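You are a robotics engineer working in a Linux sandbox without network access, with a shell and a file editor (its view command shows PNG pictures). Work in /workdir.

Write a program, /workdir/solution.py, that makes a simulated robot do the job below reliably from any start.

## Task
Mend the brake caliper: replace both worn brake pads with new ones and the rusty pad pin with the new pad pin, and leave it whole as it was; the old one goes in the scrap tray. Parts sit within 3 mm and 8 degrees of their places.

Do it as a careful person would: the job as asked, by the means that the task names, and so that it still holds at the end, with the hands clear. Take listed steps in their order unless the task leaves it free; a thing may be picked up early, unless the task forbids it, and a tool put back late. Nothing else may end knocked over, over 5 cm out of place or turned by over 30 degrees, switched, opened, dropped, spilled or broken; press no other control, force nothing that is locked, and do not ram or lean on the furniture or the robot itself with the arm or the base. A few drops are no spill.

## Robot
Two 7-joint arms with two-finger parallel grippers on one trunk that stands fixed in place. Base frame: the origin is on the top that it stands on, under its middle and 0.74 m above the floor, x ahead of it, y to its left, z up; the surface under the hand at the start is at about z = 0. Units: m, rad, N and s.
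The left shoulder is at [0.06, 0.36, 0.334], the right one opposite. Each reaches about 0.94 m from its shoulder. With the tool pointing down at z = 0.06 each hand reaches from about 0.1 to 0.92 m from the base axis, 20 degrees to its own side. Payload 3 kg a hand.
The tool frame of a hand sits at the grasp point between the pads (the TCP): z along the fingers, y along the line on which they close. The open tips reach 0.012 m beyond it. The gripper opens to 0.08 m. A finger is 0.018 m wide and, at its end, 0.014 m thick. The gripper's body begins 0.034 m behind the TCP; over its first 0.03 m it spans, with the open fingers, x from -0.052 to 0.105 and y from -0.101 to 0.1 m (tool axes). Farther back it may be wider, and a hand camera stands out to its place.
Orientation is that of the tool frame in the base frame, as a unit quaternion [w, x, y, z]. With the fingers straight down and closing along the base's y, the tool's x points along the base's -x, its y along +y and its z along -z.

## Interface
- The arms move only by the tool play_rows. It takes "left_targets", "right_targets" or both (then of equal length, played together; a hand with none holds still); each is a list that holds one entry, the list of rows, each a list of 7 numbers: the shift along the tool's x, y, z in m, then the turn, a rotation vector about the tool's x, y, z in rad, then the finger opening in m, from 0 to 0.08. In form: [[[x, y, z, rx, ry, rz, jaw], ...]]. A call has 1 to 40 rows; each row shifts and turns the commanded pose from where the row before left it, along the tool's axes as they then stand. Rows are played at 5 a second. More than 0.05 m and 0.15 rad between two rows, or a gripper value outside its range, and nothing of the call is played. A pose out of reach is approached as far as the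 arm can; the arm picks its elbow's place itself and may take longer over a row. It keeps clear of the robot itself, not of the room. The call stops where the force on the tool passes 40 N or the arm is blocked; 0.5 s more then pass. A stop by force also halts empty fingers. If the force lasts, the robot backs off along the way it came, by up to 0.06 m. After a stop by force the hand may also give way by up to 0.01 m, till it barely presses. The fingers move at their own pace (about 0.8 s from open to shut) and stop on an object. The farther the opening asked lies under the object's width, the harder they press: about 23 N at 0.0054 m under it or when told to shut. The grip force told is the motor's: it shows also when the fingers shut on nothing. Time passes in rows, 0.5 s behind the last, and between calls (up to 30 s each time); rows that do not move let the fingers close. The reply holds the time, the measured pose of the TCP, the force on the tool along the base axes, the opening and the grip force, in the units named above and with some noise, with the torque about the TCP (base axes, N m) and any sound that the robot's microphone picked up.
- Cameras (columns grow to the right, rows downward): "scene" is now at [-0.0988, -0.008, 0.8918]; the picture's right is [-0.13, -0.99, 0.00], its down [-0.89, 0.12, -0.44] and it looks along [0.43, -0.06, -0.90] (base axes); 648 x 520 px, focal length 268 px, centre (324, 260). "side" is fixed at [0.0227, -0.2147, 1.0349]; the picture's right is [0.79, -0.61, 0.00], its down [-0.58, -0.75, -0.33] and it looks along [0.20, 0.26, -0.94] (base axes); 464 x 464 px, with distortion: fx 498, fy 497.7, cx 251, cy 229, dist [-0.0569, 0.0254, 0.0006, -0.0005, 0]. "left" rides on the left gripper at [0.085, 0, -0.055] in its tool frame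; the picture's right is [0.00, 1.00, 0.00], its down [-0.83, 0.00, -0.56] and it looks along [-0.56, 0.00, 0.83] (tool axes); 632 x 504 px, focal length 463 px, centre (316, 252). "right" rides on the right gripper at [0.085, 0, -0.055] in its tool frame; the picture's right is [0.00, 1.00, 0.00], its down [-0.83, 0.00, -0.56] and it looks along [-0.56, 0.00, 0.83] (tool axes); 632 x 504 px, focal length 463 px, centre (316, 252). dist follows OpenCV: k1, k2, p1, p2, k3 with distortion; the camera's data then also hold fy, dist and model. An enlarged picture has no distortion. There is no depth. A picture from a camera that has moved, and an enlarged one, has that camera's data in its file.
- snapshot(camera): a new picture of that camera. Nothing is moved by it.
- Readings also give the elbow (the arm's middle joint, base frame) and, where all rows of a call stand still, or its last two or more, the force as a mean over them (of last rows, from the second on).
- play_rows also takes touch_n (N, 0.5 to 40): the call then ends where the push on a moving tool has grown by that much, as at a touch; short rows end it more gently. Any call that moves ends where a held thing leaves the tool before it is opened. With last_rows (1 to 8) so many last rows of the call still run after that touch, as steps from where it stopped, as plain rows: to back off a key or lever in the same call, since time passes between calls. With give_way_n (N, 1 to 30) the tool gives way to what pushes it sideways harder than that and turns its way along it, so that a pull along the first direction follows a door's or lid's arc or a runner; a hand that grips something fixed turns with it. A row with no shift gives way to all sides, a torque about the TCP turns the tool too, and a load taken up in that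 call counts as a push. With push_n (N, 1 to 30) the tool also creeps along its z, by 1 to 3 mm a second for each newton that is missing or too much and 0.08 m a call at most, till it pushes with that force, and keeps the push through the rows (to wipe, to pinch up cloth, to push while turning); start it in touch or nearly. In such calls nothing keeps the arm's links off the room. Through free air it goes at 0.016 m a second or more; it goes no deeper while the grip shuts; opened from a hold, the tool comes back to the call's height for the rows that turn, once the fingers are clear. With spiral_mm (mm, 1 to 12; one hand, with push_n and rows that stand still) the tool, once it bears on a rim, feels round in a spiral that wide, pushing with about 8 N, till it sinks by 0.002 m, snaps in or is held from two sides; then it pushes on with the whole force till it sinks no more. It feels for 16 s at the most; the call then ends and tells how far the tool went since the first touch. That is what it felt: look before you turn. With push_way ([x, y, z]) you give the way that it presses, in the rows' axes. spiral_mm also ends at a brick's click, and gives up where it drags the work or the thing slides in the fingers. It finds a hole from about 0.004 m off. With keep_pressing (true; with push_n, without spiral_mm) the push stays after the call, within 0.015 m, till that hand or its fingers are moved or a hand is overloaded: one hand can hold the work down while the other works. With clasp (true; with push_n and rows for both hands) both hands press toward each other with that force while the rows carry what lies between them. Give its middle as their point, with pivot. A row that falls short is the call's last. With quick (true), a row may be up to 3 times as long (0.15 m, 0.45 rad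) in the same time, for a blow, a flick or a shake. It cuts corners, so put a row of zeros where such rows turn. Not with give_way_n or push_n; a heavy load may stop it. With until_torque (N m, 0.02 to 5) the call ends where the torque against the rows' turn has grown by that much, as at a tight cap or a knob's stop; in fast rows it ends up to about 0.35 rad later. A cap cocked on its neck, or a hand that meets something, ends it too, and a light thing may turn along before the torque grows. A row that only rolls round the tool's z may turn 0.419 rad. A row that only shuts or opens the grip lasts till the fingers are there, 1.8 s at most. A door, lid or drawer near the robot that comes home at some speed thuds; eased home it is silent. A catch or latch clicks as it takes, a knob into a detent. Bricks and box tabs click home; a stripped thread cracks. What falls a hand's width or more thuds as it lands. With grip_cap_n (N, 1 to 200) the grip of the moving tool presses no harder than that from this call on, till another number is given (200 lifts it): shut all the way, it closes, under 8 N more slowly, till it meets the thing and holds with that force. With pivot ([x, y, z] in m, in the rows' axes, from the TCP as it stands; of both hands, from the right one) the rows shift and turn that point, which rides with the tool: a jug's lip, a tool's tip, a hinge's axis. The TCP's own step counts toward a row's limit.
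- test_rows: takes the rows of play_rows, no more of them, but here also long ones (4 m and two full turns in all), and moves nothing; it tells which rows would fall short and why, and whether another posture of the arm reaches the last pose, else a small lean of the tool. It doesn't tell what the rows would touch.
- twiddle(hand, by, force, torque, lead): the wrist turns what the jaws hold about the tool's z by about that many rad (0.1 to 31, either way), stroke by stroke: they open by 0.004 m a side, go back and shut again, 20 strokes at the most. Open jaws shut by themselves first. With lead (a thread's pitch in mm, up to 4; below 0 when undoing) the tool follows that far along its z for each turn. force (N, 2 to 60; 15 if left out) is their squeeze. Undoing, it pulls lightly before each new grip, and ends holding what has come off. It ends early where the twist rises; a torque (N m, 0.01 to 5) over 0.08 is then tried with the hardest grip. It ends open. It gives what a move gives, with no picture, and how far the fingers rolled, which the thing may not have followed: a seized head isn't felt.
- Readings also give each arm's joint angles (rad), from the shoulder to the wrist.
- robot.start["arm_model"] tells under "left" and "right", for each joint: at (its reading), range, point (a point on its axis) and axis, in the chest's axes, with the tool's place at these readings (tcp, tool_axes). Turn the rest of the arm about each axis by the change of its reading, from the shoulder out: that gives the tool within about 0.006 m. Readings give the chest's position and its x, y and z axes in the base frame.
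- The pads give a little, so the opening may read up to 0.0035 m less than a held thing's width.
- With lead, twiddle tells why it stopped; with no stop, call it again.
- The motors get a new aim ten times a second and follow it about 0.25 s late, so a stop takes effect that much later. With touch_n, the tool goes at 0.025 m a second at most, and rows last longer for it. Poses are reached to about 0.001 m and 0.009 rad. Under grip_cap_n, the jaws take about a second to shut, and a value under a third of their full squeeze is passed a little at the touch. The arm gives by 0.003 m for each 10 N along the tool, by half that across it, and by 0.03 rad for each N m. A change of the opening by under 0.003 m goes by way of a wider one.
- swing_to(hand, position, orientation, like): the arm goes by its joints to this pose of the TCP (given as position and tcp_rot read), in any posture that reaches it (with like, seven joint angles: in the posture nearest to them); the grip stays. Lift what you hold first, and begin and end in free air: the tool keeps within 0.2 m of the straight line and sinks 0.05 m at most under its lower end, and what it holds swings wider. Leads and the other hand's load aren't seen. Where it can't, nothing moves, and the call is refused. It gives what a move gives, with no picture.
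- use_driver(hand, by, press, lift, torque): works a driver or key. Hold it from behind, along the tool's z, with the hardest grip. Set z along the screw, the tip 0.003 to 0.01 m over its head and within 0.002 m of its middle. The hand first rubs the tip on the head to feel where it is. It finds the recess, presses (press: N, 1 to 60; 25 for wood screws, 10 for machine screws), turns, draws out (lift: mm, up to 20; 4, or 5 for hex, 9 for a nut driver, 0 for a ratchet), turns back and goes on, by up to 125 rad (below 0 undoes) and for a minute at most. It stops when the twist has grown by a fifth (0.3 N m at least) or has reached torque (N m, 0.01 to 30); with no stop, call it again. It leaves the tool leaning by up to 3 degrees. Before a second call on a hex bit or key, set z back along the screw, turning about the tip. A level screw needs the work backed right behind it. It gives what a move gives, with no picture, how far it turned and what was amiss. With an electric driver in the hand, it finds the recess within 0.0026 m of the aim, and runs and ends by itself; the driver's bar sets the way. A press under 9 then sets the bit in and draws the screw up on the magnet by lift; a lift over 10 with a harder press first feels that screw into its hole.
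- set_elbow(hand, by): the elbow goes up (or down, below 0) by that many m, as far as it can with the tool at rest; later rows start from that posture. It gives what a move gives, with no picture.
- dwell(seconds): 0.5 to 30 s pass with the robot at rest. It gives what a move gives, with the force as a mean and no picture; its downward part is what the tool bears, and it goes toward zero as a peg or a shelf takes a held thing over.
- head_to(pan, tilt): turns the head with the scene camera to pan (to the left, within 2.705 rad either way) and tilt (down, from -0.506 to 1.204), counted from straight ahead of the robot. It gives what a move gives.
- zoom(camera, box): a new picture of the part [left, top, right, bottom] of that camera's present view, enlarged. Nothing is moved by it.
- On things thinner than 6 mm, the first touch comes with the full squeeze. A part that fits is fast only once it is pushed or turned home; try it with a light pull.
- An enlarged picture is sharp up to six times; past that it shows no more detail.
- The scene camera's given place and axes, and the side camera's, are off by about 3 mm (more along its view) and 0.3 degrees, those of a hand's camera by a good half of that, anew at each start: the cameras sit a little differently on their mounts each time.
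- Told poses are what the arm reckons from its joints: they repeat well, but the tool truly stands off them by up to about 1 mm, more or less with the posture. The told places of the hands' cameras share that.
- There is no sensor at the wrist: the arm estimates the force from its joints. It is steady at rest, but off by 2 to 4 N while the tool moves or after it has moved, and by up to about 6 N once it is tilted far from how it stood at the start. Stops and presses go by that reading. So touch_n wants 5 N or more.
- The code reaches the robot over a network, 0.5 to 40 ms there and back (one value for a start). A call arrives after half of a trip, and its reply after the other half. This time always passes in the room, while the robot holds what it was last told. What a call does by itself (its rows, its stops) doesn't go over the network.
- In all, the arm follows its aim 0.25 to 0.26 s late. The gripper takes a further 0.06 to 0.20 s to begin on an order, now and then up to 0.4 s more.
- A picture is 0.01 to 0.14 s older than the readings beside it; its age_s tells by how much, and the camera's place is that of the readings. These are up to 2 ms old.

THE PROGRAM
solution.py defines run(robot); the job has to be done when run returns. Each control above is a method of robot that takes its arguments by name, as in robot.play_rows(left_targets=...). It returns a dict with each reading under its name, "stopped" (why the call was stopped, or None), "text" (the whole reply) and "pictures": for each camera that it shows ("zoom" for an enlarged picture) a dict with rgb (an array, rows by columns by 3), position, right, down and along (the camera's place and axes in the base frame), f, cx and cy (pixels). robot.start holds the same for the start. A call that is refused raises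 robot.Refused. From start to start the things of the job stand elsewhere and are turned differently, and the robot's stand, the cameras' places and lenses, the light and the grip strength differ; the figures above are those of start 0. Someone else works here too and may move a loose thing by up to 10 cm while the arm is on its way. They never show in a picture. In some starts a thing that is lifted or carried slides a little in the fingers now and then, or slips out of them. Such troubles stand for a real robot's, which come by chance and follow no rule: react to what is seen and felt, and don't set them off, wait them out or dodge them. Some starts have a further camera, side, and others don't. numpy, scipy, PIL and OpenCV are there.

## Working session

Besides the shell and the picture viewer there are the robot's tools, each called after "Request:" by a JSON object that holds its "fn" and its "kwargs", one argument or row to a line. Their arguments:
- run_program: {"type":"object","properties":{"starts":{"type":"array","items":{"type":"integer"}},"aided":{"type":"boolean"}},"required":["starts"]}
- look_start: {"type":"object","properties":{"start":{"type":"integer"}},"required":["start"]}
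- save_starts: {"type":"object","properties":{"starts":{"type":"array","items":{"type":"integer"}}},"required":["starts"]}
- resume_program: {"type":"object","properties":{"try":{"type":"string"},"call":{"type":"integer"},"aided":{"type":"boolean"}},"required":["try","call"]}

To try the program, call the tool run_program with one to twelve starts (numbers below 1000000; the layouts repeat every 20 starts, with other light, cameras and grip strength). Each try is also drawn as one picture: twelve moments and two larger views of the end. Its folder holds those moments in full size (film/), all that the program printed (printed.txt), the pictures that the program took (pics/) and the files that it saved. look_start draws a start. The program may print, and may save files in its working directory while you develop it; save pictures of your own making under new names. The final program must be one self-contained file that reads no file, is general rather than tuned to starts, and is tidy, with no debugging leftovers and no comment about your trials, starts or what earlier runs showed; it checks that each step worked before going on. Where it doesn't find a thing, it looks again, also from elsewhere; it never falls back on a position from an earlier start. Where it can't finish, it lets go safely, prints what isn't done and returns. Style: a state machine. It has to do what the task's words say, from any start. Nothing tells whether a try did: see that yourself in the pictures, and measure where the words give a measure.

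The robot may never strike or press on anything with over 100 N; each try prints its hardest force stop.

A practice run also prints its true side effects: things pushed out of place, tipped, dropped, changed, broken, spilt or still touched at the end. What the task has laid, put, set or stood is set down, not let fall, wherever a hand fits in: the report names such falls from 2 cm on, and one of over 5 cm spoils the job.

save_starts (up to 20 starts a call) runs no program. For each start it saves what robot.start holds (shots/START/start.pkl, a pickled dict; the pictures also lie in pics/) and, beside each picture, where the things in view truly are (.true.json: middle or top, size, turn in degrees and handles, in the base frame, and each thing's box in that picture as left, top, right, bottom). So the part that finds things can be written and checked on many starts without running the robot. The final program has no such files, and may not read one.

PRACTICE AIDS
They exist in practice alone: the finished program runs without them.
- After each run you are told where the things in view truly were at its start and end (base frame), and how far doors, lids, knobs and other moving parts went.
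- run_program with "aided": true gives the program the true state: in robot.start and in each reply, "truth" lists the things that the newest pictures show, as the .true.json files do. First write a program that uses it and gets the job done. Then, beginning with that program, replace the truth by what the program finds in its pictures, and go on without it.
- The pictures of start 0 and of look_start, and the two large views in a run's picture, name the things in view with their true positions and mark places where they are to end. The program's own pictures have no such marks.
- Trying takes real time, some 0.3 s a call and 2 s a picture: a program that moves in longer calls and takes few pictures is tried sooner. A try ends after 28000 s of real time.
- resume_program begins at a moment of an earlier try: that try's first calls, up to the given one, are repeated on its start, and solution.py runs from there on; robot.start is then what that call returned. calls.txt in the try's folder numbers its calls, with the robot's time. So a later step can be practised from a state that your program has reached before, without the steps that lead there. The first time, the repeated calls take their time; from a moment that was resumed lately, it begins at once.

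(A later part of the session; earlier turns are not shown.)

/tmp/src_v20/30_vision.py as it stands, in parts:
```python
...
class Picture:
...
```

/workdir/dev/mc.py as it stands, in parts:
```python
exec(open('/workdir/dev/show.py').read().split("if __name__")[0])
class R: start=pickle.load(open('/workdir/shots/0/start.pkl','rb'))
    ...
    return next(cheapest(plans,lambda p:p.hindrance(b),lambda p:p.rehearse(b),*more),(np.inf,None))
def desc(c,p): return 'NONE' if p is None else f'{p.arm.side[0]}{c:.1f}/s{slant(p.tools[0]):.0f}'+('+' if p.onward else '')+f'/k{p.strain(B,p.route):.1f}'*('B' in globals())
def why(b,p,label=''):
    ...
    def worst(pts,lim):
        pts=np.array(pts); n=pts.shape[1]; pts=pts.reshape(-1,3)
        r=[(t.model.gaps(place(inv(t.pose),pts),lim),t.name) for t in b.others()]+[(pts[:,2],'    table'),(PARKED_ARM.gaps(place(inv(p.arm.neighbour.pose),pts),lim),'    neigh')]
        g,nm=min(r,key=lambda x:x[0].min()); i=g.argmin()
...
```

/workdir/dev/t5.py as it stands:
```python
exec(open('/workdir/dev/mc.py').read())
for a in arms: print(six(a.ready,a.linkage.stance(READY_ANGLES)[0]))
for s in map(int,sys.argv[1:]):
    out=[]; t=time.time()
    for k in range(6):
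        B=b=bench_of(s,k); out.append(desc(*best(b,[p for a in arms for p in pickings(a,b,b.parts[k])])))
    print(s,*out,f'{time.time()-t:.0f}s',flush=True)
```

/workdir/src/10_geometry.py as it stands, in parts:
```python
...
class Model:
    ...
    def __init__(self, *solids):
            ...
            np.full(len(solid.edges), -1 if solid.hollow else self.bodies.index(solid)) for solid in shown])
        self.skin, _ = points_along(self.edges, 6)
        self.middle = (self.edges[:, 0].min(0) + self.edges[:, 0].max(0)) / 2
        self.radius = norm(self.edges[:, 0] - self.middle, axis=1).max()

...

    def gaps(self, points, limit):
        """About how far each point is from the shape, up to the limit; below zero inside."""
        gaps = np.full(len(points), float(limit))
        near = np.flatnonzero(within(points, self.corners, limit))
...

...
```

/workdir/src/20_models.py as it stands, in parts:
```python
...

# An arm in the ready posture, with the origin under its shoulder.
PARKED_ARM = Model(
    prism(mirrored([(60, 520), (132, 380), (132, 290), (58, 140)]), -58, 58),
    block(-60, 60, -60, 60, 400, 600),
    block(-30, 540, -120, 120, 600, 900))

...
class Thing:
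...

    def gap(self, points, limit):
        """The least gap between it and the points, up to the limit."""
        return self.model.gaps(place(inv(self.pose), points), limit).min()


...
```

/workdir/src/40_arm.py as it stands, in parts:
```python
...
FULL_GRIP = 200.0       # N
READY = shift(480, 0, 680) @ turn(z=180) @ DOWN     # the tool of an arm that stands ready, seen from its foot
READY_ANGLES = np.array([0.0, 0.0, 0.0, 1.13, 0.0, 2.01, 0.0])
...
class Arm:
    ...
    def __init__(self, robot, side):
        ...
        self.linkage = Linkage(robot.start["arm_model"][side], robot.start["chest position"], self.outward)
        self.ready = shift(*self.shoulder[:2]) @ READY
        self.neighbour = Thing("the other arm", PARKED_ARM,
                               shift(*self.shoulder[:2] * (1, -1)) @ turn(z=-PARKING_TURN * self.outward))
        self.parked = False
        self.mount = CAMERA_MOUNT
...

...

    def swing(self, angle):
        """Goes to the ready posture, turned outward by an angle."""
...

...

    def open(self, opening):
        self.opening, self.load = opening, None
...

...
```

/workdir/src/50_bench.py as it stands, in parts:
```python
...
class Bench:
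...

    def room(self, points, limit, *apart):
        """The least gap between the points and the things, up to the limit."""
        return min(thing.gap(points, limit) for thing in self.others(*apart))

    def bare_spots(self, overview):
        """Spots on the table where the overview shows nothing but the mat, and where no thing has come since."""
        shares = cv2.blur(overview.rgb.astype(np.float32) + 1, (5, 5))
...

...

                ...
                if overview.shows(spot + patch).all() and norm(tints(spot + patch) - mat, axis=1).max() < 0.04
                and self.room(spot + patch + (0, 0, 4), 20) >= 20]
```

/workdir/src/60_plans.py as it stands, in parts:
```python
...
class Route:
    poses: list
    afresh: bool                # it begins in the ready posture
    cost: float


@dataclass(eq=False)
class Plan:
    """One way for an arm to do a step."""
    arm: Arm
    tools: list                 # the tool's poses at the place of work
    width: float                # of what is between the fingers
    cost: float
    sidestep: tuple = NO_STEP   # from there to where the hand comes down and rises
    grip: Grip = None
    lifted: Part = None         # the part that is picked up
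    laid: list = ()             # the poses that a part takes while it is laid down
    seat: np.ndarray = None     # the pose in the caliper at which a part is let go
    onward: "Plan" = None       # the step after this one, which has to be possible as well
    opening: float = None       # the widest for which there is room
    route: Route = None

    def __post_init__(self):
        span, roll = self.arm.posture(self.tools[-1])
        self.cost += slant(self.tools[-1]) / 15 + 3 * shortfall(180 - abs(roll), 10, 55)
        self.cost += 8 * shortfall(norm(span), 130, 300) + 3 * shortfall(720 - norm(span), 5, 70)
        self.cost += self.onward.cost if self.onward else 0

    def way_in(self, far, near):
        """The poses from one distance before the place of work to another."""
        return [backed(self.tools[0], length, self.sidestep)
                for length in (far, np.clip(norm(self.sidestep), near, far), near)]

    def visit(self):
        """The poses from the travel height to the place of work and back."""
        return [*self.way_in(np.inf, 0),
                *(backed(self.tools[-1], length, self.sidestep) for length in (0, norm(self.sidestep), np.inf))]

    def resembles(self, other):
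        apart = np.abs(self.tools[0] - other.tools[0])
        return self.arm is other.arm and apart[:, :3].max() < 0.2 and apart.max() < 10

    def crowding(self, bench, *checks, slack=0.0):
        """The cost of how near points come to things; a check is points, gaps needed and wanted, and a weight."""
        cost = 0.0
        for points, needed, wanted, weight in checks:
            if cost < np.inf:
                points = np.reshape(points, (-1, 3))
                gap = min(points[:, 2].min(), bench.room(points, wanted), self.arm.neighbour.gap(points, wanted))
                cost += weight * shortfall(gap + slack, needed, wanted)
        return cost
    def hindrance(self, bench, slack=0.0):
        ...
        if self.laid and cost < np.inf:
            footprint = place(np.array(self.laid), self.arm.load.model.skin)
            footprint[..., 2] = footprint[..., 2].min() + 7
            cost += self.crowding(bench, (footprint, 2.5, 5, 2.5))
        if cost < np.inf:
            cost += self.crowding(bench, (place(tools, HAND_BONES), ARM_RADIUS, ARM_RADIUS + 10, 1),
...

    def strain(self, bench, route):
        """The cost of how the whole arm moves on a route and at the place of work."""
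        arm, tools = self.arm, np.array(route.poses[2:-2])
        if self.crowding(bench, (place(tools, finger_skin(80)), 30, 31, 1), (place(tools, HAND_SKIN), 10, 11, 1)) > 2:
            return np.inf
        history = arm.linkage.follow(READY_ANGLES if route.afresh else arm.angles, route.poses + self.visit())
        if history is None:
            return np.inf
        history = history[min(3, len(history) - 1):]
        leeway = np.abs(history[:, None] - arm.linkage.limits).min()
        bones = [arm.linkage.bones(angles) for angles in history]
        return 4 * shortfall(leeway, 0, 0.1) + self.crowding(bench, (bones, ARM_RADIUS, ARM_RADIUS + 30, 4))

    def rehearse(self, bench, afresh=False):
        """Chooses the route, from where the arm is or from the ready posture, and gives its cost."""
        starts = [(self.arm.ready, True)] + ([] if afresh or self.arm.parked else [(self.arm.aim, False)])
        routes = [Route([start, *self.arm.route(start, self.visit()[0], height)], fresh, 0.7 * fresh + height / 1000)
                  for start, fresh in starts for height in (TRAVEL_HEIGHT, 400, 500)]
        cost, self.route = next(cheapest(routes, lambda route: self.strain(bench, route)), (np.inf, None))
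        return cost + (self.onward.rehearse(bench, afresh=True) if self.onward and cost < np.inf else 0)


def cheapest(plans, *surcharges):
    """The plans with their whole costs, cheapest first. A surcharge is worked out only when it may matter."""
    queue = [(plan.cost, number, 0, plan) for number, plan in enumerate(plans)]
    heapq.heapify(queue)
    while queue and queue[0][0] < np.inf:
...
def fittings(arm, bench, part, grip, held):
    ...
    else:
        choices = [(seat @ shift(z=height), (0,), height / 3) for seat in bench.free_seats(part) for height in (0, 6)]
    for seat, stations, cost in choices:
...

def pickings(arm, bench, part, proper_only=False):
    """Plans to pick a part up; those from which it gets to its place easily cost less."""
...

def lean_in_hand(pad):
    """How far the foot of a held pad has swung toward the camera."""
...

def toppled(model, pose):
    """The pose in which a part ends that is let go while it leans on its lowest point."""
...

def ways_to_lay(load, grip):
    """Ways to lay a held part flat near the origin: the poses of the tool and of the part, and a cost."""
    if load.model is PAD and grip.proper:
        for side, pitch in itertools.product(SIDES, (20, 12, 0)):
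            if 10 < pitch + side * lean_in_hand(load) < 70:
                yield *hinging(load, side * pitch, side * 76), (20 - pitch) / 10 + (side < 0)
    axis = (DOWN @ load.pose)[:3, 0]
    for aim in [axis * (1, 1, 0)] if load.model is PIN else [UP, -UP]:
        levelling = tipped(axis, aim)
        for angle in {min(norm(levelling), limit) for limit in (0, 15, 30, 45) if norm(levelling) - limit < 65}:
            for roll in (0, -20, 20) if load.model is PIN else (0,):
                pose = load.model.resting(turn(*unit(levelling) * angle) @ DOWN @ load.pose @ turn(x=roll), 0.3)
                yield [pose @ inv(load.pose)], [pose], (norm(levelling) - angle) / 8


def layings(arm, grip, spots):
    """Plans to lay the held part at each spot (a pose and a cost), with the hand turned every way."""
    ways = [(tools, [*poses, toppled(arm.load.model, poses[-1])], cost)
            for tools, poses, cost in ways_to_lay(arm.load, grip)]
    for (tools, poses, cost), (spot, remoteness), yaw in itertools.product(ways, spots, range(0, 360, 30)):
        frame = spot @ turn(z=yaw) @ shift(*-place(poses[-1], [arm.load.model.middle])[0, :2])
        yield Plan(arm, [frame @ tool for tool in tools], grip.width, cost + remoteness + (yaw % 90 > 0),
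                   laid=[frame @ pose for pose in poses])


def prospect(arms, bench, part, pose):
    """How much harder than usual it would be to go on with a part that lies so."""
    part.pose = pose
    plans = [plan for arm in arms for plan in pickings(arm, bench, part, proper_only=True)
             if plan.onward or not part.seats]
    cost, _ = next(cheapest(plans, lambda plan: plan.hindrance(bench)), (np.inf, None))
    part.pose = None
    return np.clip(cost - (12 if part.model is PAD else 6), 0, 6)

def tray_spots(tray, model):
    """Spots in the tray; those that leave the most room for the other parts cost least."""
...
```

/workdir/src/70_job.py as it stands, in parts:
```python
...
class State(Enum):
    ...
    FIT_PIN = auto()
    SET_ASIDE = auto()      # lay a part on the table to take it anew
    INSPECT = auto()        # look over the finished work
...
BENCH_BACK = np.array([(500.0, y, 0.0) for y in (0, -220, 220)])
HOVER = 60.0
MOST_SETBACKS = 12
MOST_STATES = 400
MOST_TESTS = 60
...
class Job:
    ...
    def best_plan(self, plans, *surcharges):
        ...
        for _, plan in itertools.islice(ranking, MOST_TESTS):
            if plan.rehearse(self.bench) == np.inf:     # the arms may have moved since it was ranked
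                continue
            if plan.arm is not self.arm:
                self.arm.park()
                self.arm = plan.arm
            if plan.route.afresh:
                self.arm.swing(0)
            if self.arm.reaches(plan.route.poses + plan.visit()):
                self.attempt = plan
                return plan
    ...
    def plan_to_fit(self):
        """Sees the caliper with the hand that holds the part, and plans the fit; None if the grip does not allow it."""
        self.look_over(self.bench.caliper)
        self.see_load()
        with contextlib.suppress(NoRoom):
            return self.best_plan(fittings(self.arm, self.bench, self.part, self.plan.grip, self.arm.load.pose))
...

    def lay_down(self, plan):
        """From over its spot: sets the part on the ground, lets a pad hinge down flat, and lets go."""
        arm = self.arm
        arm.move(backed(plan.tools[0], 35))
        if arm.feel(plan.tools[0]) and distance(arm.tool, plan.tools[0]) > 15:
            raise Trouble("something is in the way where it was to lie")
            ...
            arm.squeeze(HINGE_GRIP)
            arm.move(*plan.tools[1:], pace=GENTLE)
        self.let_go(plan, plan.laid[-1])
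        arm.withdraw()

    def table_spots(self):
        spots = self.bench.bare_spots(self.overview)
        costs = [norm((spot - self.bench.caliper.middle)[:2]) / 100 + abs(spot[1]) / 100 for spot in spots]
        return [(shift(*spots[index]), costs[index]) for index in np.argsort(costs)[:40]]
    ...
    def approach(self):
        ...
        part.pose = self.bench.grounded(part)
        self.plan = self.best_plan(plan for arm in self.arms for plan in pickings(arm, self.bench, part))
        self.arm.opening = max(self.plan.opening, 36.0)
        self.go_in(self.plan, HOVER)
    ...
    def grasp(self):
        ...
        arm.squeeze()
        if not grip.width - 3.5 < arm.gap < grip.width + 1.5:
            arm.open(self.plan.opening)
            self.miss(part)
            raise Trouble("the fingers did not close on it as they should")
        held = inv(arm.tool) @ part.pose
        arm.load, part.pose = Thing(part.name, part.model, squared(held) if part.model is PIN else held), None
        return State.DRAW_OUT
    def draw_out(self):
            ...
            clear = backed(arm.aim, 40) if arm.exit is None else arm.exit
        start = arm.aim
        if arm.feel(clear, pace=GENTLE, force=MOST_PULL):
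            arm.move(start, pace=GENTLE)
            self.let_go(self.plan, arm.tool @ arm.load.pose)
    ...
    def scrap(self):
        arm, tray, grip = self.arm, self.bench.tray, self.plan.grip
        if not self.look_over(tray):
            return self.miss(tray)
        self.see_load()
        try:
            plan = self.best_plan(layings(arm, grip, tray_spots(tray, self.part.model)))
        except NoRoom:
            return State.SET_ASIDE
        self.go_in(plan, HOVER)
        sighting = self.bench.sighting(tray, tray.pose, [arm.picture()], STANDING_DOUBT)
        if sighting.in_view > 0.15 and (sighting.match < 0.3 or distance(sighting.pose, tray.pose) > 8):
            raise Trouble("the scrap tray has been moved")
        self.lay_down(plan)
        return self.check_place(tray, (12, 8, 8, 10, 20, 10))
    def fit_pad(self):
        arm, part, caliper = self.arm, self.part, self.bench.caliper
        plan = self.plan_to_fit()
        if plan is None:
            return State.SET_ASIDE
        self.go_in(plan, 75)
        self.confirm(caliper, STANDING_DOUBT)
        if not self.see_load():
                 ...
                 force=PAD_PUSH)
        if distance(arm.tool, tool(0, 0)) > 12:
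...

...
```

```bash
cd /workdir && cat > /tmp/e4.py <<'EOF'
import sys; sys.path.insert(0,'/workdir/dev'); from sub import sub
def between(p,a,b,new):
    s=open(p).read(); i=s.index(a); j=s.index(b,i) if b else len(s); open(p,'w').write(s[:i]+new+s[j:])
A='/workdir/src/40_arm.py'; P='/workdir/src/60_plans.py'; J='/workdir/src/70_job.py'; B='/workdir/src/50_bench.py'; M='/workdir/src/20_models.py'; G='/workdir/src/10_geometry.py'
between(A,'READY = shift(480','NO_STEP','''READY_ANGLES = np.array([0.0, -0.3, 0.0, 1.45, 0.0, 1.99, 0.0])
PARKED_ANGLES = np.array([-2.3, *READY_ANGLES[1:]])
''')
sub(A,('self.ready = shift(*self.shoulder[:2]) @ READY\n','self.ready = self.linkage.stance(READY_ANGLES)[0]\n'),
('''        self.neighbour = Thing("the other arm", PARKED_ARM,
                               shift(*self.shoulder[:2] * (1, -1)) @ turn(z=-PARKING_TURN * self.outward))
''','''        self.neighbour = Thing("the other arm", PARKED_ARM, shift(*self.shoulder[:2] * (1, -1))
                               @ turn(z=np.degrees(PARKED_ANGLES[0]) * self.outward))
'''))
between(A,'    def swing(self','    def open(self','''    def swing(self, angles):
        """Goes up to the ready pose, and from there by the joints to these angles."""
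        if not self.parked:
            self.withdraw()
            with contextlib.suppress(OutOfReach):
                self.move(*self.route(self.aim, self.ready, 480), pace=FAST)
        pose = self.linkage.stance(angles)[0]
        try:
            self.readings = self.robot.swing_to(
                hand=self.side, like=angles.tolist(), position=(pose[:3, 3] / 1000).tolist(),
                orientation=np.roll(Rotation.from_matrix(pose[:3, :3]).as_quat(), 1).tolist())
        except self.robot.Refused as refusal:
            raise Trouble(f"the {self.side} arm cannot swing: {refusal}") from refusal
        self.aim, self.parked = self.tool, angles is PARKED_ANGLES

    def park(self):
        if not self.parked:
            self.swing(PARKED_ANGLES)

    def outsets(self):
        """Where a move may begin, as tool pose, joint angles and cost: here or, if empty, in the ready posture."""
        here, ready = (self.aim, self.angles, 0.0), (self.ready, READY_ANGLES, 1.0)
        return [ready] if self.parked else [here] if self.load else [here, ready]

''')
sub(M,('''    block(-60, 60, -60, 60, 400, 600),
    block(-30, 540, -120, 120, 600, 900))''','''    column((0, 0, 334), (-85, 0, 600), 68),
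    block(-150, 450, -120, 120, 590, 950))'''),
('''    def gap(self, points, limit):
        """The least gap between it and the points, up to the limit."""
        return self.model.gaps(place(inv(self.pose), points), limit).min()
''','''    def gaps(self, points, limit):
        return self.model.gaps(place(inv(self.pose), points), limit)
'''))
between(M,'@dataclass(eq=False)\nclass Grip',None,'''@dataclass(eq=False)
class Grip:
    pose: np.ndarray            # of the tool, in the part's frame
    width: float
    cost: float
    proper: bool = False        # the part can be fitted from this grip
    square: "Grip" = None       # for a skewed grip: the one into which the fingers may turn the part

    @property
    def hinges(self):
        """Whether a pad can be turned up and down in this grip."""
        return self.proper and self.width == TAB_WIDTH


def pad_grips():
    """By the edges of the tab; for a pad that lies awkwardly also by other edges or by its faces."""
    for flip in (turn(), turn(z=180)):
        for pitch, depth in itertools.product(range(-150, 151, 15), (5.2, 3.7, 2.5)):
            pose = shift(z=3.8 + depth) @ turn(y=pitch) @ shift(x=-2) @ flip @ DOWN @ shift(z=depth - FINGER_TIP)
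            hidden = place(inv(pose), [PAD.middle])[0, 0] < -12
            yield Grip(pose, TAB_WIDTH, (5.2 - depth) / 2 + 2 * hidden, True)
        reach = flip @ DOWN @ shift(z=4 - FINGER_TIP)
        for angle in range(-180, 180, 15):
            for x in (0, -3):
                yield Grip(shift(x, 0, -30) @ turn(y=angle) @ reach, PAD_WIDTH, 4 - x / 2)
            for x, y, z, width in ((-2, 0, -13.7, 63.5), (-2, -21, -28.2, 34.7), (-2, 21, -28.2, 34.7),
                                   (-6, -15, -30.7, 23.3), (-6, 15, -30.7, 23.3)):
                yield Grip(shift(x, y, z) @ turn(x=90) @ turn(y=angle) @ reach @ shift(z=-0.8), width, 5)
            for y, z in ((-20, -30), (20, -30), (0, -36)):
                yield Grip(shift(-2.5, y, z) @ turn(x=angle) @ turn(z=90) @ reach, 9, 5)
            yield Grip(shift(z=12) @ turn(x=angle) @ turn(z=90) @ reach, 4, 4, abs(angle) <= 30)


def pin_grips():
    """Across the head, with the shank before the camera; else turned round, across the shank or end to end."""
    spots = ((10, HEAD_WIDTH, 4.2, 0), (12, HEAD_WIDTH, 2.5, 2), (-12, 5, 3, 4), (-35, 5, 2, 5))
    for flip, roll in itertools.product((180, 0), range(-45, 46, 15)):
        for pitch, (x, width, depth, cost) in itertools.product(range(-90, 91, 15), spots):
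            pose = shift(x) @ turn(x=roll) @ turn(y=pitch) @ turn(z=flip) @ DOWN @ shift(z=depth - FINGER_TIP)
            yield Grip(pose, width, cost + (flip == 0), x > 0 and flip == 180)
        for pitch in (0, PIN_SLOPE):
            pose = shift(-15.6) @ turn(y=pitch) @ turn(x=roll) @ turn(z=flip + 90) @ DOWN @ shift(z=4 - FINGER_TIP)
            yield Grip(pose, 63.4, 4)


def skewed(grip, part, angle):
    """The grip with the hand turned about the upright through its fingertips; None if the part does not fit in."""
    tip = place(grip.pose, [(0, 0, FINGER_TIP - 4)])[0]
    pose = shift(*tip) @ turn(*part.pose[2, :3] * angle) @ shift(*-tip) @ grip.pose
    x, y, z = place(inv(pose), part.model.skin).T
    width = max(grip.width, 2 * np.abs(y[(np.abs(x) < 10) & (z < FINGER_TIP + 1)]).max(initial=0))
    return Grip(pose, width, grip.cost + 2 + abs(angle) / 10, square=grip) if width < 75 else None


GRIPS = {PAD: list(pad_grips()), PIN: list(pin_grips())}
''')
sub(G,('''        self.skin, _ = points_along(self.edges, 6)
''','''        self.skin, _ = points_along(self.edges, 5)
        self.cores = [body.rings.mean((0, 1)) for body in self.bodies]
'''))
sub(B,('''    def room(self, points, limit, *apart):
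        """The least gap between the points and the things, up to the limit."""
        return min(thing.gap(points, limit) for thing in self.others(*apart))
''','''    def room(self, points, limit, *apart):
        """For each set of points: its least gap to the table and the things, up to the limit."""
        flat = np.reshape(points, (-1, 3))
        gaps = np.min([flat[:, 2], *(thing.gaps(flat, limit) for thing in self.others(*apart))], axis=0)
        return gaps.reshape(np.shape(points)[:-1]).min(-1)
'''),
('self.room(spot + patch + (0, 0, 4), 20) >= 20]','self.room(spot + 1.3 * patch + 8 * UP, 8) > 7]'))
sub(P,
('''                points = np.reshape(points, (-1, 3))
                gap = min(points[:, 2].min(), bench.room(points, wanted), self.arm.neighbour.gap(points, wanted))
''','''                points = np.reshape(points, (-1, 3))
                gap = min(bench.room(points, wanted), self.arm.neighbour.gaps(points, wanted).min())
'''),
('''    afresh: bool                # it begins in the ready posture
    cost: float
''','''    angles: np.ndarray          # of the joints at its beginning
    cost: float
    history: np.ndarray = None  # of the joint angles, until the hand is back from the place of work
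'''),
('''            footprint = place(np.array(self.laid), self.arm.load.model.skin)
            footprint[..., 2] = footprint[..., 2].min() + 7
            cost += self.crowding(bench, (footprint, 2.5, 5, 2.5))
''','''            swept = place(np.array(self.laid), self.arm.load.model.skin)
            swept[..., 2] = np.maximum(swept[..., 2], swept[..., 2].min() + 8)
            cost += self.crowding(bench, (swept[:-1], 2.5, 5, 2), (swept[-1], -10, 5, 8))
'''))
between(P,'    def strain(self','def cheapest(','''    def strain(self, bench, route):
        """The cost of how the whole arm moves on a route and at the place of work."""
        linkage, tools = self.arm.linkage, np.array(route.poses[2:-2])
        if self.crowding(bench, (place(tools, finger_skin(80)), 30, 31, 1), (place(tools, HAND_SKIN), 10, 11, 1)) > 2:
            return np.inf
        route.history = linkage.follow(route.angles, route.poses + self.visit())
        if route.history is None:
            return np.inf
        history = route.history[min(3, len(route.history) - 1):]
        leeway, twist = np.abs(history[:, None] - linkage.limits).min(), abs(history[-1, 2])
        bones = [linkage.bones(angles) for angles in history]
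        return (4 * shortfall(leeway, 0, 0.1) + 2 * max(twist - 0.7, 0)
                + self.crowding(bench, (bones, ARM_RADIUS, ARM_RADIUS + 30, 4)))

    def rehearse(self, bench, outsets=None):
        """Chooses the best route from one of the outsets, and gives its cost."""
        visit = self.visit()
        routes = [Route([start, *self.arm.route(start, visit[0], height)], angles, cost + height / 1000)
                  for start, angles, cost in outsets or self.arm.outsets() for height in (TRAVEL_HEIGHT, 400, 500)]
        cost, self.route = next(cheapest(routes, lambda route: self.strain(bench, route)), (np.inf, None))
        if self.onward and self.route:
            cost += self.onward.rehearse(bench, [(visit[-1], self.route.history[-1], 0.0)])
        return cost


''')
sub(P,('for height in (0, 6)]','for height in (0, 6, 12)]'),
('''        choices = [(seat @ shift(z=height), (0,), height / 3) for seat''','''        choices = [(seat @ shift(z=height), (0,), height / 4)
                   for seat'''))
between(P,'def pickings(','def lean_in_hand','''def usable(grips, bench, part):
    """The grips for which there is room right at the part."""
    grips = np.array([grip for grip in grips if grip and slant(part.pose @ grip.pose) < MOST_SLANT])
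    for points, needed in ((lambda grip: finger_skin(min(grip.width + 6, 80)), 0.1), (lambda _: HAND_SKIN[::3], 4)):
        if len(grips):
            grips = grips[bench.room([place(part.pose @ grip.pose, points(grip)) for grip in grips], 5) > needed]
    return grips


def pickings(arms, bench, part, grips):
    """Plans to pick a part up; those from which it gets to its place easily cost less."""
    depth = bench.depth_in_bore(part.pose) if part.model is PIN else 0
    guided = depth > 0 or part.model is PAD and part.pose[2, 2] > 0.95
    scrapping = {arm: cost_to_reach_into(arm, bench, bench.tray) for arm in arms if not part.seats}
    for grip, arm in itertools.product(usable(grips, bench, part), arms):
        tool = part.pose @ grip.pose
        tools = [tool, shift(*bench.caliper.pose[:3, 0] * depth) @ tool]
        if part.seats:
            sequels = [(plan, 0.0) for plan in fittings(arm, bench, part, grip, inv(grip.pose))]
            sequels.append((None, 5.0 if can_be_righted(grip, inv(grip.pose)) else 12.0))
        else:
            sequels = [(None, scrapping[arm])]
        steps = [(NO_STEP, 0.0)] if guided else sidesteps(tool)
        for (step, detour), (onward, delay) in itertools.product(steps, sequels):
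            yield Plan(arm, tools, grip.width, grip.cost + detour + delay, step, grip, None if guided else part,
                       onward=onward)


def hinging(load, pitch, lean, press):
    """Poses of tool and pad while the pad, with its foot pressed on the ground, hinges in the fingers to a lean."""
    hinge = place(load.pose, [PAD_HINGE])[0]
    tools, poses = [], []
    for angle in np.linspace(0, lean - pitch - lean_in_hand(load.pose), 7):
        held = shift(*hinge) @ turn(y=angle) @ shift(*-hinge) @ load.pose
        pose = DOWN @ turn(y=pitch) @ held
        poses.append(PAD.resting(shift(*-place(pose, [(0, 0, -PAD_FOOT)])[0]) @ pose, -press))
        tools.append(poses[-1] @ inv(held))
    return tools, poses


''')
between(P,'def lean_in_hand','def toppled','''def lean_in_hand(held):
    """How far the foot of a held pad has swung toward the camera."""
    return np.degrees(np.arctan2(-held[0, 2], -held[2, 2]))


def can_be_righted(grip, held):
    return grip.hinges and 20 < abs(lean_in_hand(held)) < 66


def ways_to_right(load):
    """Ways to stand a held pad on the ground near the origin and lean it over, until it is in line with the hand."""
    lean = lean_in_hand(load.pose)
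    for most in (42, 36):
        pitch = np.clip(-lean, -most, most)
        tools, poses = hinging(load, pitch, pitch, 1.5)
        yield tools, poses + poses[-1:], abs(lean + pitch) / 5


''')
between(P,'def ways_to_lay','def tray_spots','''def ways_to_lay(load, grip):
    """Ways to lay a held part flat near the origin: the poses of the tool and of the part, and a cost."""
    for side, pitch in itertools.product(SIDES, (20, 12, 0)):
        if grip.hinges and 10 < pitch + side * lean_in_hand(load.pose) < 70:
            tools, poses = hinging(load, side * pitch, side * 76, 0.7)
            yield tools, [*poses, toppled(PAD, poses[-1])], (20 - pitch) / 10 + (side < 0)
    axis = (DOWN @ load.pose)[:3, 0]
    for aim in [axis * (1, 1, 0)] if load.model is PIN else [UP, -UP]:
        levelling = tipped(axis, aim)
        for angle in {min(norm(levelling), limit) for limit in (0, 15, 30, 45) if norm(levelling) - limit < 65}:
            for roll in (0, -20, 20) if load.model is PIN else (0,):
                pose = load.model.resting(turn(*unit(levelling) * angle) @ DOWN @ load.pose @ turn(x=roll), 0.3)
                yield [pose @ inv(load.pose)], [pose, toppled(load.model, pose)], (norm(levelling) - angle) / 8


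def layings(arm, grip, ways, spots):
    """Plans for these ways of setting the held part down, at each spot (a pose and a cost) and turned every way."""
    for (tools, poses, cost), (spot, remoteness), yaw in itertools.product(ways, spots, range(0, 360, 30)):
        frame = spot @ turn(z=yaw) @ shift(*-place(poses[-1], [arm.load.model.middle])[0, :2])
        yield Plan(arm, frame @ tools, grip.width, cost + remoteness + (yaw % 90 > 0), laid=list(frame @ poses))


def prospect(arms, bench, part, pose):
    """How much harder than usual it would be to go on with a part that lies so."""
    part.pose = pose
    plans = pickings(arms, bench, part, [grip for grip in GRIPS[part.model] if grip.proper and grip.cost < 1.5])
    cost, _ = next(cheapest(plans, lambda plan: plan.hindrance(bench)), (np.inf, None))
    part.pose = None
    return np.clip(cost - (10 if part.model is PAD else 6), 0, 6)


''')
sub(J,
('''            if plan.rehearse(self.bench) == np.inf:     # the arms may have moved since it was ranked
                continue
''',''),
('''            if plan.route.afresh:
                self.arm.swing(0)
            if self.arm.reaches(plan.route.poses + plan.visit()):
''','''            if self.arm.parked or plan.route.angles is READY_ANGLES:
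                self.arm.swing(READY_ANGLES)
            plan.rehearse(self.bench, self.arm.outsets()[:1])
            if plan.route and self.arm.reaches(plan.route.poses + plan.visit()):
'''),
('''        self.plan = self.best_plan(plan for arm in self.arms for plan in pickings(arm, self.bench, part))
''','''        grips = GRIPS[part.model]
        grips = grips + [skewed(grip, part, angle) for grip in grips for angle in SKEWS if part in self.last_seen]
        try:
            self.plan = self.best_plan(pickings(self.arms, self.bench, part, grips))
        except NoRoom:
            self.miss(part)
            raise
'''),
('''HOVER = 60.0
''','''HOVER = 60.0
SKEWS = (-36, -18, 18, 36)
'''),
('''        if not grip.width - 3.5 < arm.gap < grip.width + 1.5:
''','''        if not (grip.width - 3.5 if grip.proper else 2) < arm.gap < grip.width + 2:
'''),
('''        held = inv(arm.tool) @ part.pose
''','''        turned = grip.square and arm.gap < grip.square.width + 1
        held = inv(grip.square.pose) if turned else inv(arm.tool) @ part.pose
'''),
('''        """Sees the caliper with the hand that holds the part, and plans the fit; None if the grip does not allow it."""
        self.look_over(self.bench.caliper)
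        self.see_load()
''','''        """The plan to fit the held part; None if the grip does not allow it."""
        if self.failures and self.failures[-1] is self.attempt:
            self.look_over(self.bench.caliper)
'''),
('''        if not self.look_over(tray):
            return self.miss(tray)
        self.see_load()
        try:
            plan = self.best_plan(layings(arm, grip, tray_spots(tray, self.part.model)))
        except NoRoom:
            return State.SET_ASIDE
        self.go_in(plan, HOVER)
        sighting = self.bench.sighting(tray, tray.pose, [arm.picture()], STANDING_DOUBT)
        if sighting.in_view > 0.15 and (sighting.match < 0.3 or distance(sighting.pose, tray.pose) > 8):
            raise Trouble("the scrap tray has been moved")
''','''        try:
            plan = self.best_plan(layings(arm, grip, ways_to_lay(arm.load, grip), tray_spots(tray, self.part.model)))
        except NoRoom:
            return State.SET_ASIDE
        self.go_in(plan, 100)
        sighting = self.bench.sighting(tray, tray.pose, [arm.picture()], STANDING_DOUBT)
        if sighting.in_view > 0.15 and (sighting.match < 0.3 or distance(sighting.pose, tray.pose) > 8):
            self.look_over(tray)
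            raise Trouble("the scrap tray is not where it was")
'''),
('''        plan = self.plan_to_fit()
        if plan is None:
            return State.SET_ASIDE
        self.go_in(plan, 75)
''','''        awry = can_be_righted(self.plan.grip, arm.load.pose)
        plan = self.plan_to_fit() if self.plan.onward or not awry else None
        if plan is None:
            return State.RIGHT_PAD if awry else State.SET_ASIDE
        self.go_in(plan, 75)
'''),
('''        if distance(arm.tool, tool(0, 0)) > 12:''','''        if distance(arm.tool, tool(0, 0)) > 14:'''),
('''    def set_aside(self):
        self.part.setbacks += 1
        plan = self.best_plan(layings(self.arm, self.plan.grip, self.table_spots()),
''','''    def right_pad(self):
        arm = self.arm
        self.part.setbacks += 1
        plan = self.best_plan(layings(arm, self.plan.grip, ways_to_right(arm.load), self.table_spots()))
        self.go_in(plan, 35)
        self.set_down(plan)
        arm.squeeze()
        arm.load.pose = inv(plan.tools[-1]) @ plan.laid[-1]
        return State.DRAW_OUT

    def set_aside(self):
        arm, grip = self.arm, self.plan.grip
        self.part.setbacks += 1
        plan = self.best_plan(layings(arm, grip, ways_to_lay(arm.load, grip), self.table_spots()),
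'''),
('''    SET_ASIDE = auto() ''','''    RIGHT_PAD = auto()      # turn a pad upright in the fingers, with its foot on the table
    SET_ASIDE = auto() '''),
('''    def lay_down(self, plan):
        """From over its spot: sets the part on the ground, lets a pad hinge down flat, and lets go."""
        arm = self.arm
        arm.move(backed(plan.tools[0], 35))
''','''    def set_down(self, plan):
        """From over its spot: sets the part on the ground, and lets a pad hinge over as planned."""
        arm = self.arm
        arm.move(backed(plan.tools[0], 35))
        self.see_load()
        lowest = (place(pose, arm.load.model.corners)[:, 2].min() for pose in (plan.laid[0], plan.tools[0] @ arm.load.pose))
        if abs(np.subtract(*lowest)) > 2.5:
            raise Trouble("it has slid in the fingers")
'''),
('''            arm.move(*plan.tools[1:], pace=GENTLE)
        self.let_go(plan, plan.laid[-1])
        arm.withdraw()
''','''            arm.move(*plan.tools[1:], pace=GENTLE)

    def lay_down(self, plan):
        self.set_down(plan)
        self.let_go(plan, plan.laid[-1])
        self.arm.withdraw()
'''),
('''        start = arm.aim
        if arm.feel(clear''','''        start = arm.aim
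        arm.squeeze()
        if arm.feel(clear'''),
)
sub('/workdir/dev/mc.py',("p.arm.neighbour.pose),pts),lim)","p.arm.neighbour.pose),pts),lim)"),
('def desc(','''def picks(b,part,sk=False): return pickings(arms,b,part,GRIPS[part.model]+[skewed(g,part,a) for g in GRIPS[part.model] for a in SKEWS if sk])
def desc('''),("+('+' if p.onward else '')","+f'w{p.width:.0f}'+('+' if p.onward else '')"))
sub('/workdir/dev/t5.py',('[p for a in arms for p in pickings(a,b,b.parts[k])]','picks(b,b.parts[k])'),("for a in arms: print(six(a.ready,a.linkage.stance(READY_ANGLES)[0]))\n",""))
EOF
python3 /tmp/e4.py && cat >> dev/sub.py <<'EOF'
def between(p,a,b,new):
    s=open(p).read(); i=s.index(a); j=s.index(b,i) if b else len(s); open(p,'w').write(s[:i]+new+s[j:])
A='/workdir/src/40_arm.py'; P='/workdir/src/60_plans.py'; J='/workdir/src/70_job.py'; B='/workdir/src/50_bench.py'; M='/workdir/src/20_models.py'; G='/workdir/src/10_geometry.py'; V='/workdir/src/30_vision.py'; H='/workdir/dev/harness.py'
EOF
(python3 dev/t5.py $(seq 0 9) > /tmp/a.txt & python3 dev/t5.py $(seq 10 19) > /tmp/b.txt; wait; cat /tmp/a.txt /tmp/b.txt | sed 's,/k0.0,,g')
```

```text
0 l4.8/s0w12 r2.3/s0w22 r1.6/s0w22 l6.4/s15w22+/k2.8 l2.4/s0w22+/k0.6 l11.4/s15w12+/k1.9 12s
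1 l1.3/s0w12 l1.3/s0w22 l1.3/s0w22 l12.0/s15w4+/k2.3 l15.9/s0w4+/k5.8 l21.6/s15w63/k2.8 14s
2 r3.5/s0w12 r1.3/s0w22 r1.3/s0w22 l1.6/s0w22+ l7.1/s15w22+ l3.2/s0w12+/k1.6 10s
3 r2.6/s0w12 r1.3/s0w22 r1.3/s0w22 l3.0/s0w22+/k0.2 r5.8/s0w22+/k0.4 l6.7/s0w12+/k3.2 11s
4 l4.0/s0w12 r1.3/s0w22 r1.3/s0w22 l4.0/s0w22+/k2.4 l8.6/s0w4+ l6.1/s0w12+/k3.7 14s
5 l2.3/s0w12 r1.3/s0w22 r1.3/s0w22 l1.6/s0w22+ r3.5/s0w22+ l3.0/s0w12+/k1.4 8s
6 l1.3/s0w12 l1.3/s0w22 l1.3/s0w22 l2.2/s0w22+ l3.7/s0w22+/k0.6 l6.3/s0w12+/k3.6 10s
7 l1.3/s0w12 l1.3/s0w22 l1.3/s0w22 l1.7/s0w22+ l2.8/s0w22+/k0.6 l5.7/s0w12+/k3.3 11s
8 l1.5/s0w12 r1.3/s0w22 r1.3/s0w22 l1.6/s0w22+ r4.5/s0w22+ l5.8/s0w12+/k2.0 11s
9 r4.0/s0w12 r3.0/s0w22 r3.0/s0w22 l1.7/s0w22+/k0.1 r5.6/s0w22+ l2.1/s0w12+/k0.5 6s
10 l4.2/s0w12 r1.3/s0w22 r1.3/s0w22 l1.9/s0w22+/k0.3 l6.6/s15w22+/k0.4 l3.2/s0w12+/k1.6 9s
11 r3.2/s0w12 r2.2/s0w22 r2.2/s0w22 l5.6/s0w4+ r6.9/s0w22+ l22.6/s30w63/k0.1 10s
12 r2.3/s0w12 r1.3/s0w22 r1.3/s0w22 l1.6/s0w22+ r4.8/s15w22+ l2.4/s0w12+/k0.8 8s
13 l1.6/s0w12 r1.3/s0w22 r1.3/s0w22 l2.2/s0w22+ l3.2/s0w22+/k0.6 l3.5/s0w12+/k1.8 9s
14 r2.3/s0w12 r1.3/s0w22 r1.3/s0w22 r7.4/s15w22+ r3.9/s0w22+ l21.1/s15w63/k1.6 13s
15 r4.2/s15w12 r1.3/s0w22 r1.3/s0w22 l3.5/s0w22+/k0.4 l7.3/s0w22+/k3.3 l4.5/s0w12+/k2.8 9s
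16 l4.5/s0w12 r1.3/s0w22 r1.3/s0w22 l1.6/s0w22+ r4.2/s0w22+ l4.2/s0w12+/k2.6 10s
17 r4.2/s15w12 r1.3/s0w22 r1.3/s0w22 l3.9/s0w22+/k0.4 l8.0/s15w22+/k0.8 l5.4/s0w12+/k3.3 11s
18 r4.3/s15w12 r1.4/s0w22 r1.4/s0w22 l1.9/s0w22+/k0.3 r7.8/s15w22+ l3.0/s0w12+/k1.4 11s
19 r2.3/s0w12 r1.3/s0w22 r1.3/s0w22 r1.6/s0w22+ r3.1/s0w22+ l3.6/s15w12+ 9s
```

```bash
cd /workdir && cat > dev/t7.py <<'EOF'
exec(open('/workdir/dev/mc.py').read())
PARKED_ARM = Model(
    prism(mirrored([(60, 520), (132, 380), (132, 290), (58, 140)]), -58, 58),
    column((0, 0, 334), (70, 0, 600), 66),
    block(0, 540, -120, 120, 560, 1050))
for ang in map(int,sys.argv[1:]):
  for a in arms: a.neighbour=Thing('n',PARKED_ARM,shift(*a.shoulder[:2]*(1,-1))@turn(z=-ang*a.outward))
  for s,ks in ((0,(1,3,4,5)),(1,(3,4,5)),(4,(3,4,5)),(9,(1,)),(11,(1,)),(18,(1,))):
    out=[]
    for k in ks:
        B=b=bench_of(s,k); out.append(desc(*best(b,picks(b,b.parts[k]))))
    print(ang,s,*out,flush=True)
EOF
(python3 dev/t7.py 85 100 > /tmp/a.txt & python3 dev/t7.py 115 132 > /tmp/b.txt; wait; cat /tmp/a.txt /tmp/b.txt | sed 's,/k0.0,,g' | sort -s -k2,2n)
```

```text
85 0 r2.3/s0w22 l6.4/s15w22+/k2.8 l2.4/s0w22+/k0.6 l21.5/s16w63/k2.2
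100 0 r2.3/s0w22 l1.7/s0w22+/k0.1 l2.4/s0w22+/k0.6 l9.4/s15w12+/k1.1
115 0 r2.3/s0w22 l1.7/s0w22+/k0.1 l2.4/s0w22+/k0.6 l9.4/s15w12+/k1.1
132 0 r2.3/s0w22 l1.7/s0w22+/k0.1 l2.4/s0w22+/k0.6 l9.4/s15w12+/k1.1
85 1 l2.0/s0w22+/k0.2 l14.2/s0w4+/k4.5 l7.0/s0w12+/k2.1
100 1 l2.0/s0w22+/k0.2 l14.2/s0w4+/k4.5 l7.0/s0w12+/k2.2
115 1 l1.9/s0w22+ l14.2/s0w4+/k4.5 l9.3/s15w12+/k3.1
132 1 l1.9/s0w22+ l14.2/s0w4+/k4.5 l10.8/s15w12+/k2.8
85 4 l1.6/s0w22+ l7.5/s15w22+/k1.3 l5.2/s0w12+/k2.5
100 4 l2.1/s0w22+/k0.5 l8.5/s0w22+/k4.0 l2.7/s0w12+/k1.1
115 4 l1.6/s0w22+ l6.2/s15w22+ l2.7/s0w12+/k1.1
132 4 l1.6/s0w22+ l6.2/s15w22+ l2.7/s0w12+/k1.1
85 9 r1.6/s0w22
100 9 r1.3/s0w22
115 9 r1.3/s0w22
132 9 r1.3/s0w22
85 11 r1.7/s0w22
100 11 r1.3/s0w22
115 11 r1.3/s0w22
132 11 r1.3/s0w22
85 18 r1.3/s0w22
100 18 r1.3/s0w22
115 18 r1.3/s0w22
132 18 r1.3/s0w22
```

```bash
cd /workdir && cat > /tmp/e5.py <<'EOF'
import sys; sys.path.insert(0,'/workdir/dev'); from sub import *
sub(A,('PARKED_ANGLES = np.array([-2.3, *READY_ANGLES[1:]])','PARKED_ANGLES = np.array([-1.92, 0.25, 0.0, 0.55, 0.0, 2.34, 0.0])'))
sub(M,('''    column((0, 0, 334), (-85, 0, 600), 68),
    block(-150, 450, -120, 120, 590, 950))''','''    column((0, 0, 334), (70, 0, 600), 66),
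    block(0, 540, -120, 120, 560, 1050))'''),('# An arm in the ready posture,','# A parked arm,'))
EOF
python3 /tmp/e5.py; cat > dev/t7.py <<'EOF'
exec(open('/workdir/dev/mc.py').read())
from collections import defaultdict
R=defaultdict(list)
for run in sorted(glob.glob('runs/0[12][0269]_start*/log.pkl')):
    try: P,F=pickle.load(open(run,'rb'))
    except Exception: continue
    if not P or 'truth' not in P[0]: continue
    seen=set(); loc=defaultdict(list)
    for f in F:
        if f[0] in ('PAD','PIN') and f[6]>0.5 and f[5]>0.45 and len(f[1])==1 and f[1][0] not in seen and P[f[1][0]]['f']>700:
            d=P[f[1][0]]; t=d['truth'] or []; t=t if isinstance(t,list) else t['things']
            m=M[f[0]]; mid=place(f[3],[m.middle])[0]
            t=[x for x in t if ('pin' in x['name'])==(f[0]=='PIN') and 'pad' in x['name'] and 'centre' in x and norm(np.array(x['centre'])*1000-mid)<6]
            if not t: continue
            seen.add(f[1][0]); p=pic_of(d)
            pts=place(f[3],[(0,y,z) for y in (-7,7) for z in (-7,0,7,13)]+[(0,0,10),(0,0,15)] if m is PAD else [(x,0,0) for x in range(2,15,2)]+[(x,0,0) for x in (-12,-20,-30,-40)])
            pts=pts[p.shows(pts)]
            if len(pts)<3: continue
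            c,r=p.pixels(pts).round().astype(int).T; rgb=cv2.blur(p.rgb,(5,5))[r,c].astype(float)+1
            loc[t[0]['name']].append((np.median(rgb[:,1]/rgb[:,0]),np.median(rgb[:,2]/rgb[:,0])))
    for k,v in loc.items(): R[k]+=v
for k,v in R.items(): print(k,len(v),'G/R',np.percentile(np.array(v)[:,0],[0,2,10,50,90,98,100]),'B/R',np.percentile(np.array(v)[:,1],[0,2,10,50,90,98,100]))
EOF
python3 dev/t7.py
```

```text
rusty pad pin 52 G/R [0.53 0.54 0.66 0.69 0.72 0.74 0.75] B/R [0.36 0.37 0.5  0.54 0.59 0.62 0.63]
worn brake pad 178 G/R [0.51 0.51 0.64 0.67 0.69 0.72 0.74] B/R [0.31 0.32 0.47 0.52 0.56 0.6  0.61]
new brake pad 126 G/R [0.55 0.62 0.79 0.95 1.   1.02 1.06] B/R [0.41 0.49 0.6  0.86 0.96 1.01 1.04]
new pad pin 32 G/R [0.72 0.72 0.87 0.9  0.95 0.97 0.97] B/R [0.37 0.37 0.49 0.52 0.6  0.61 0.61]
```

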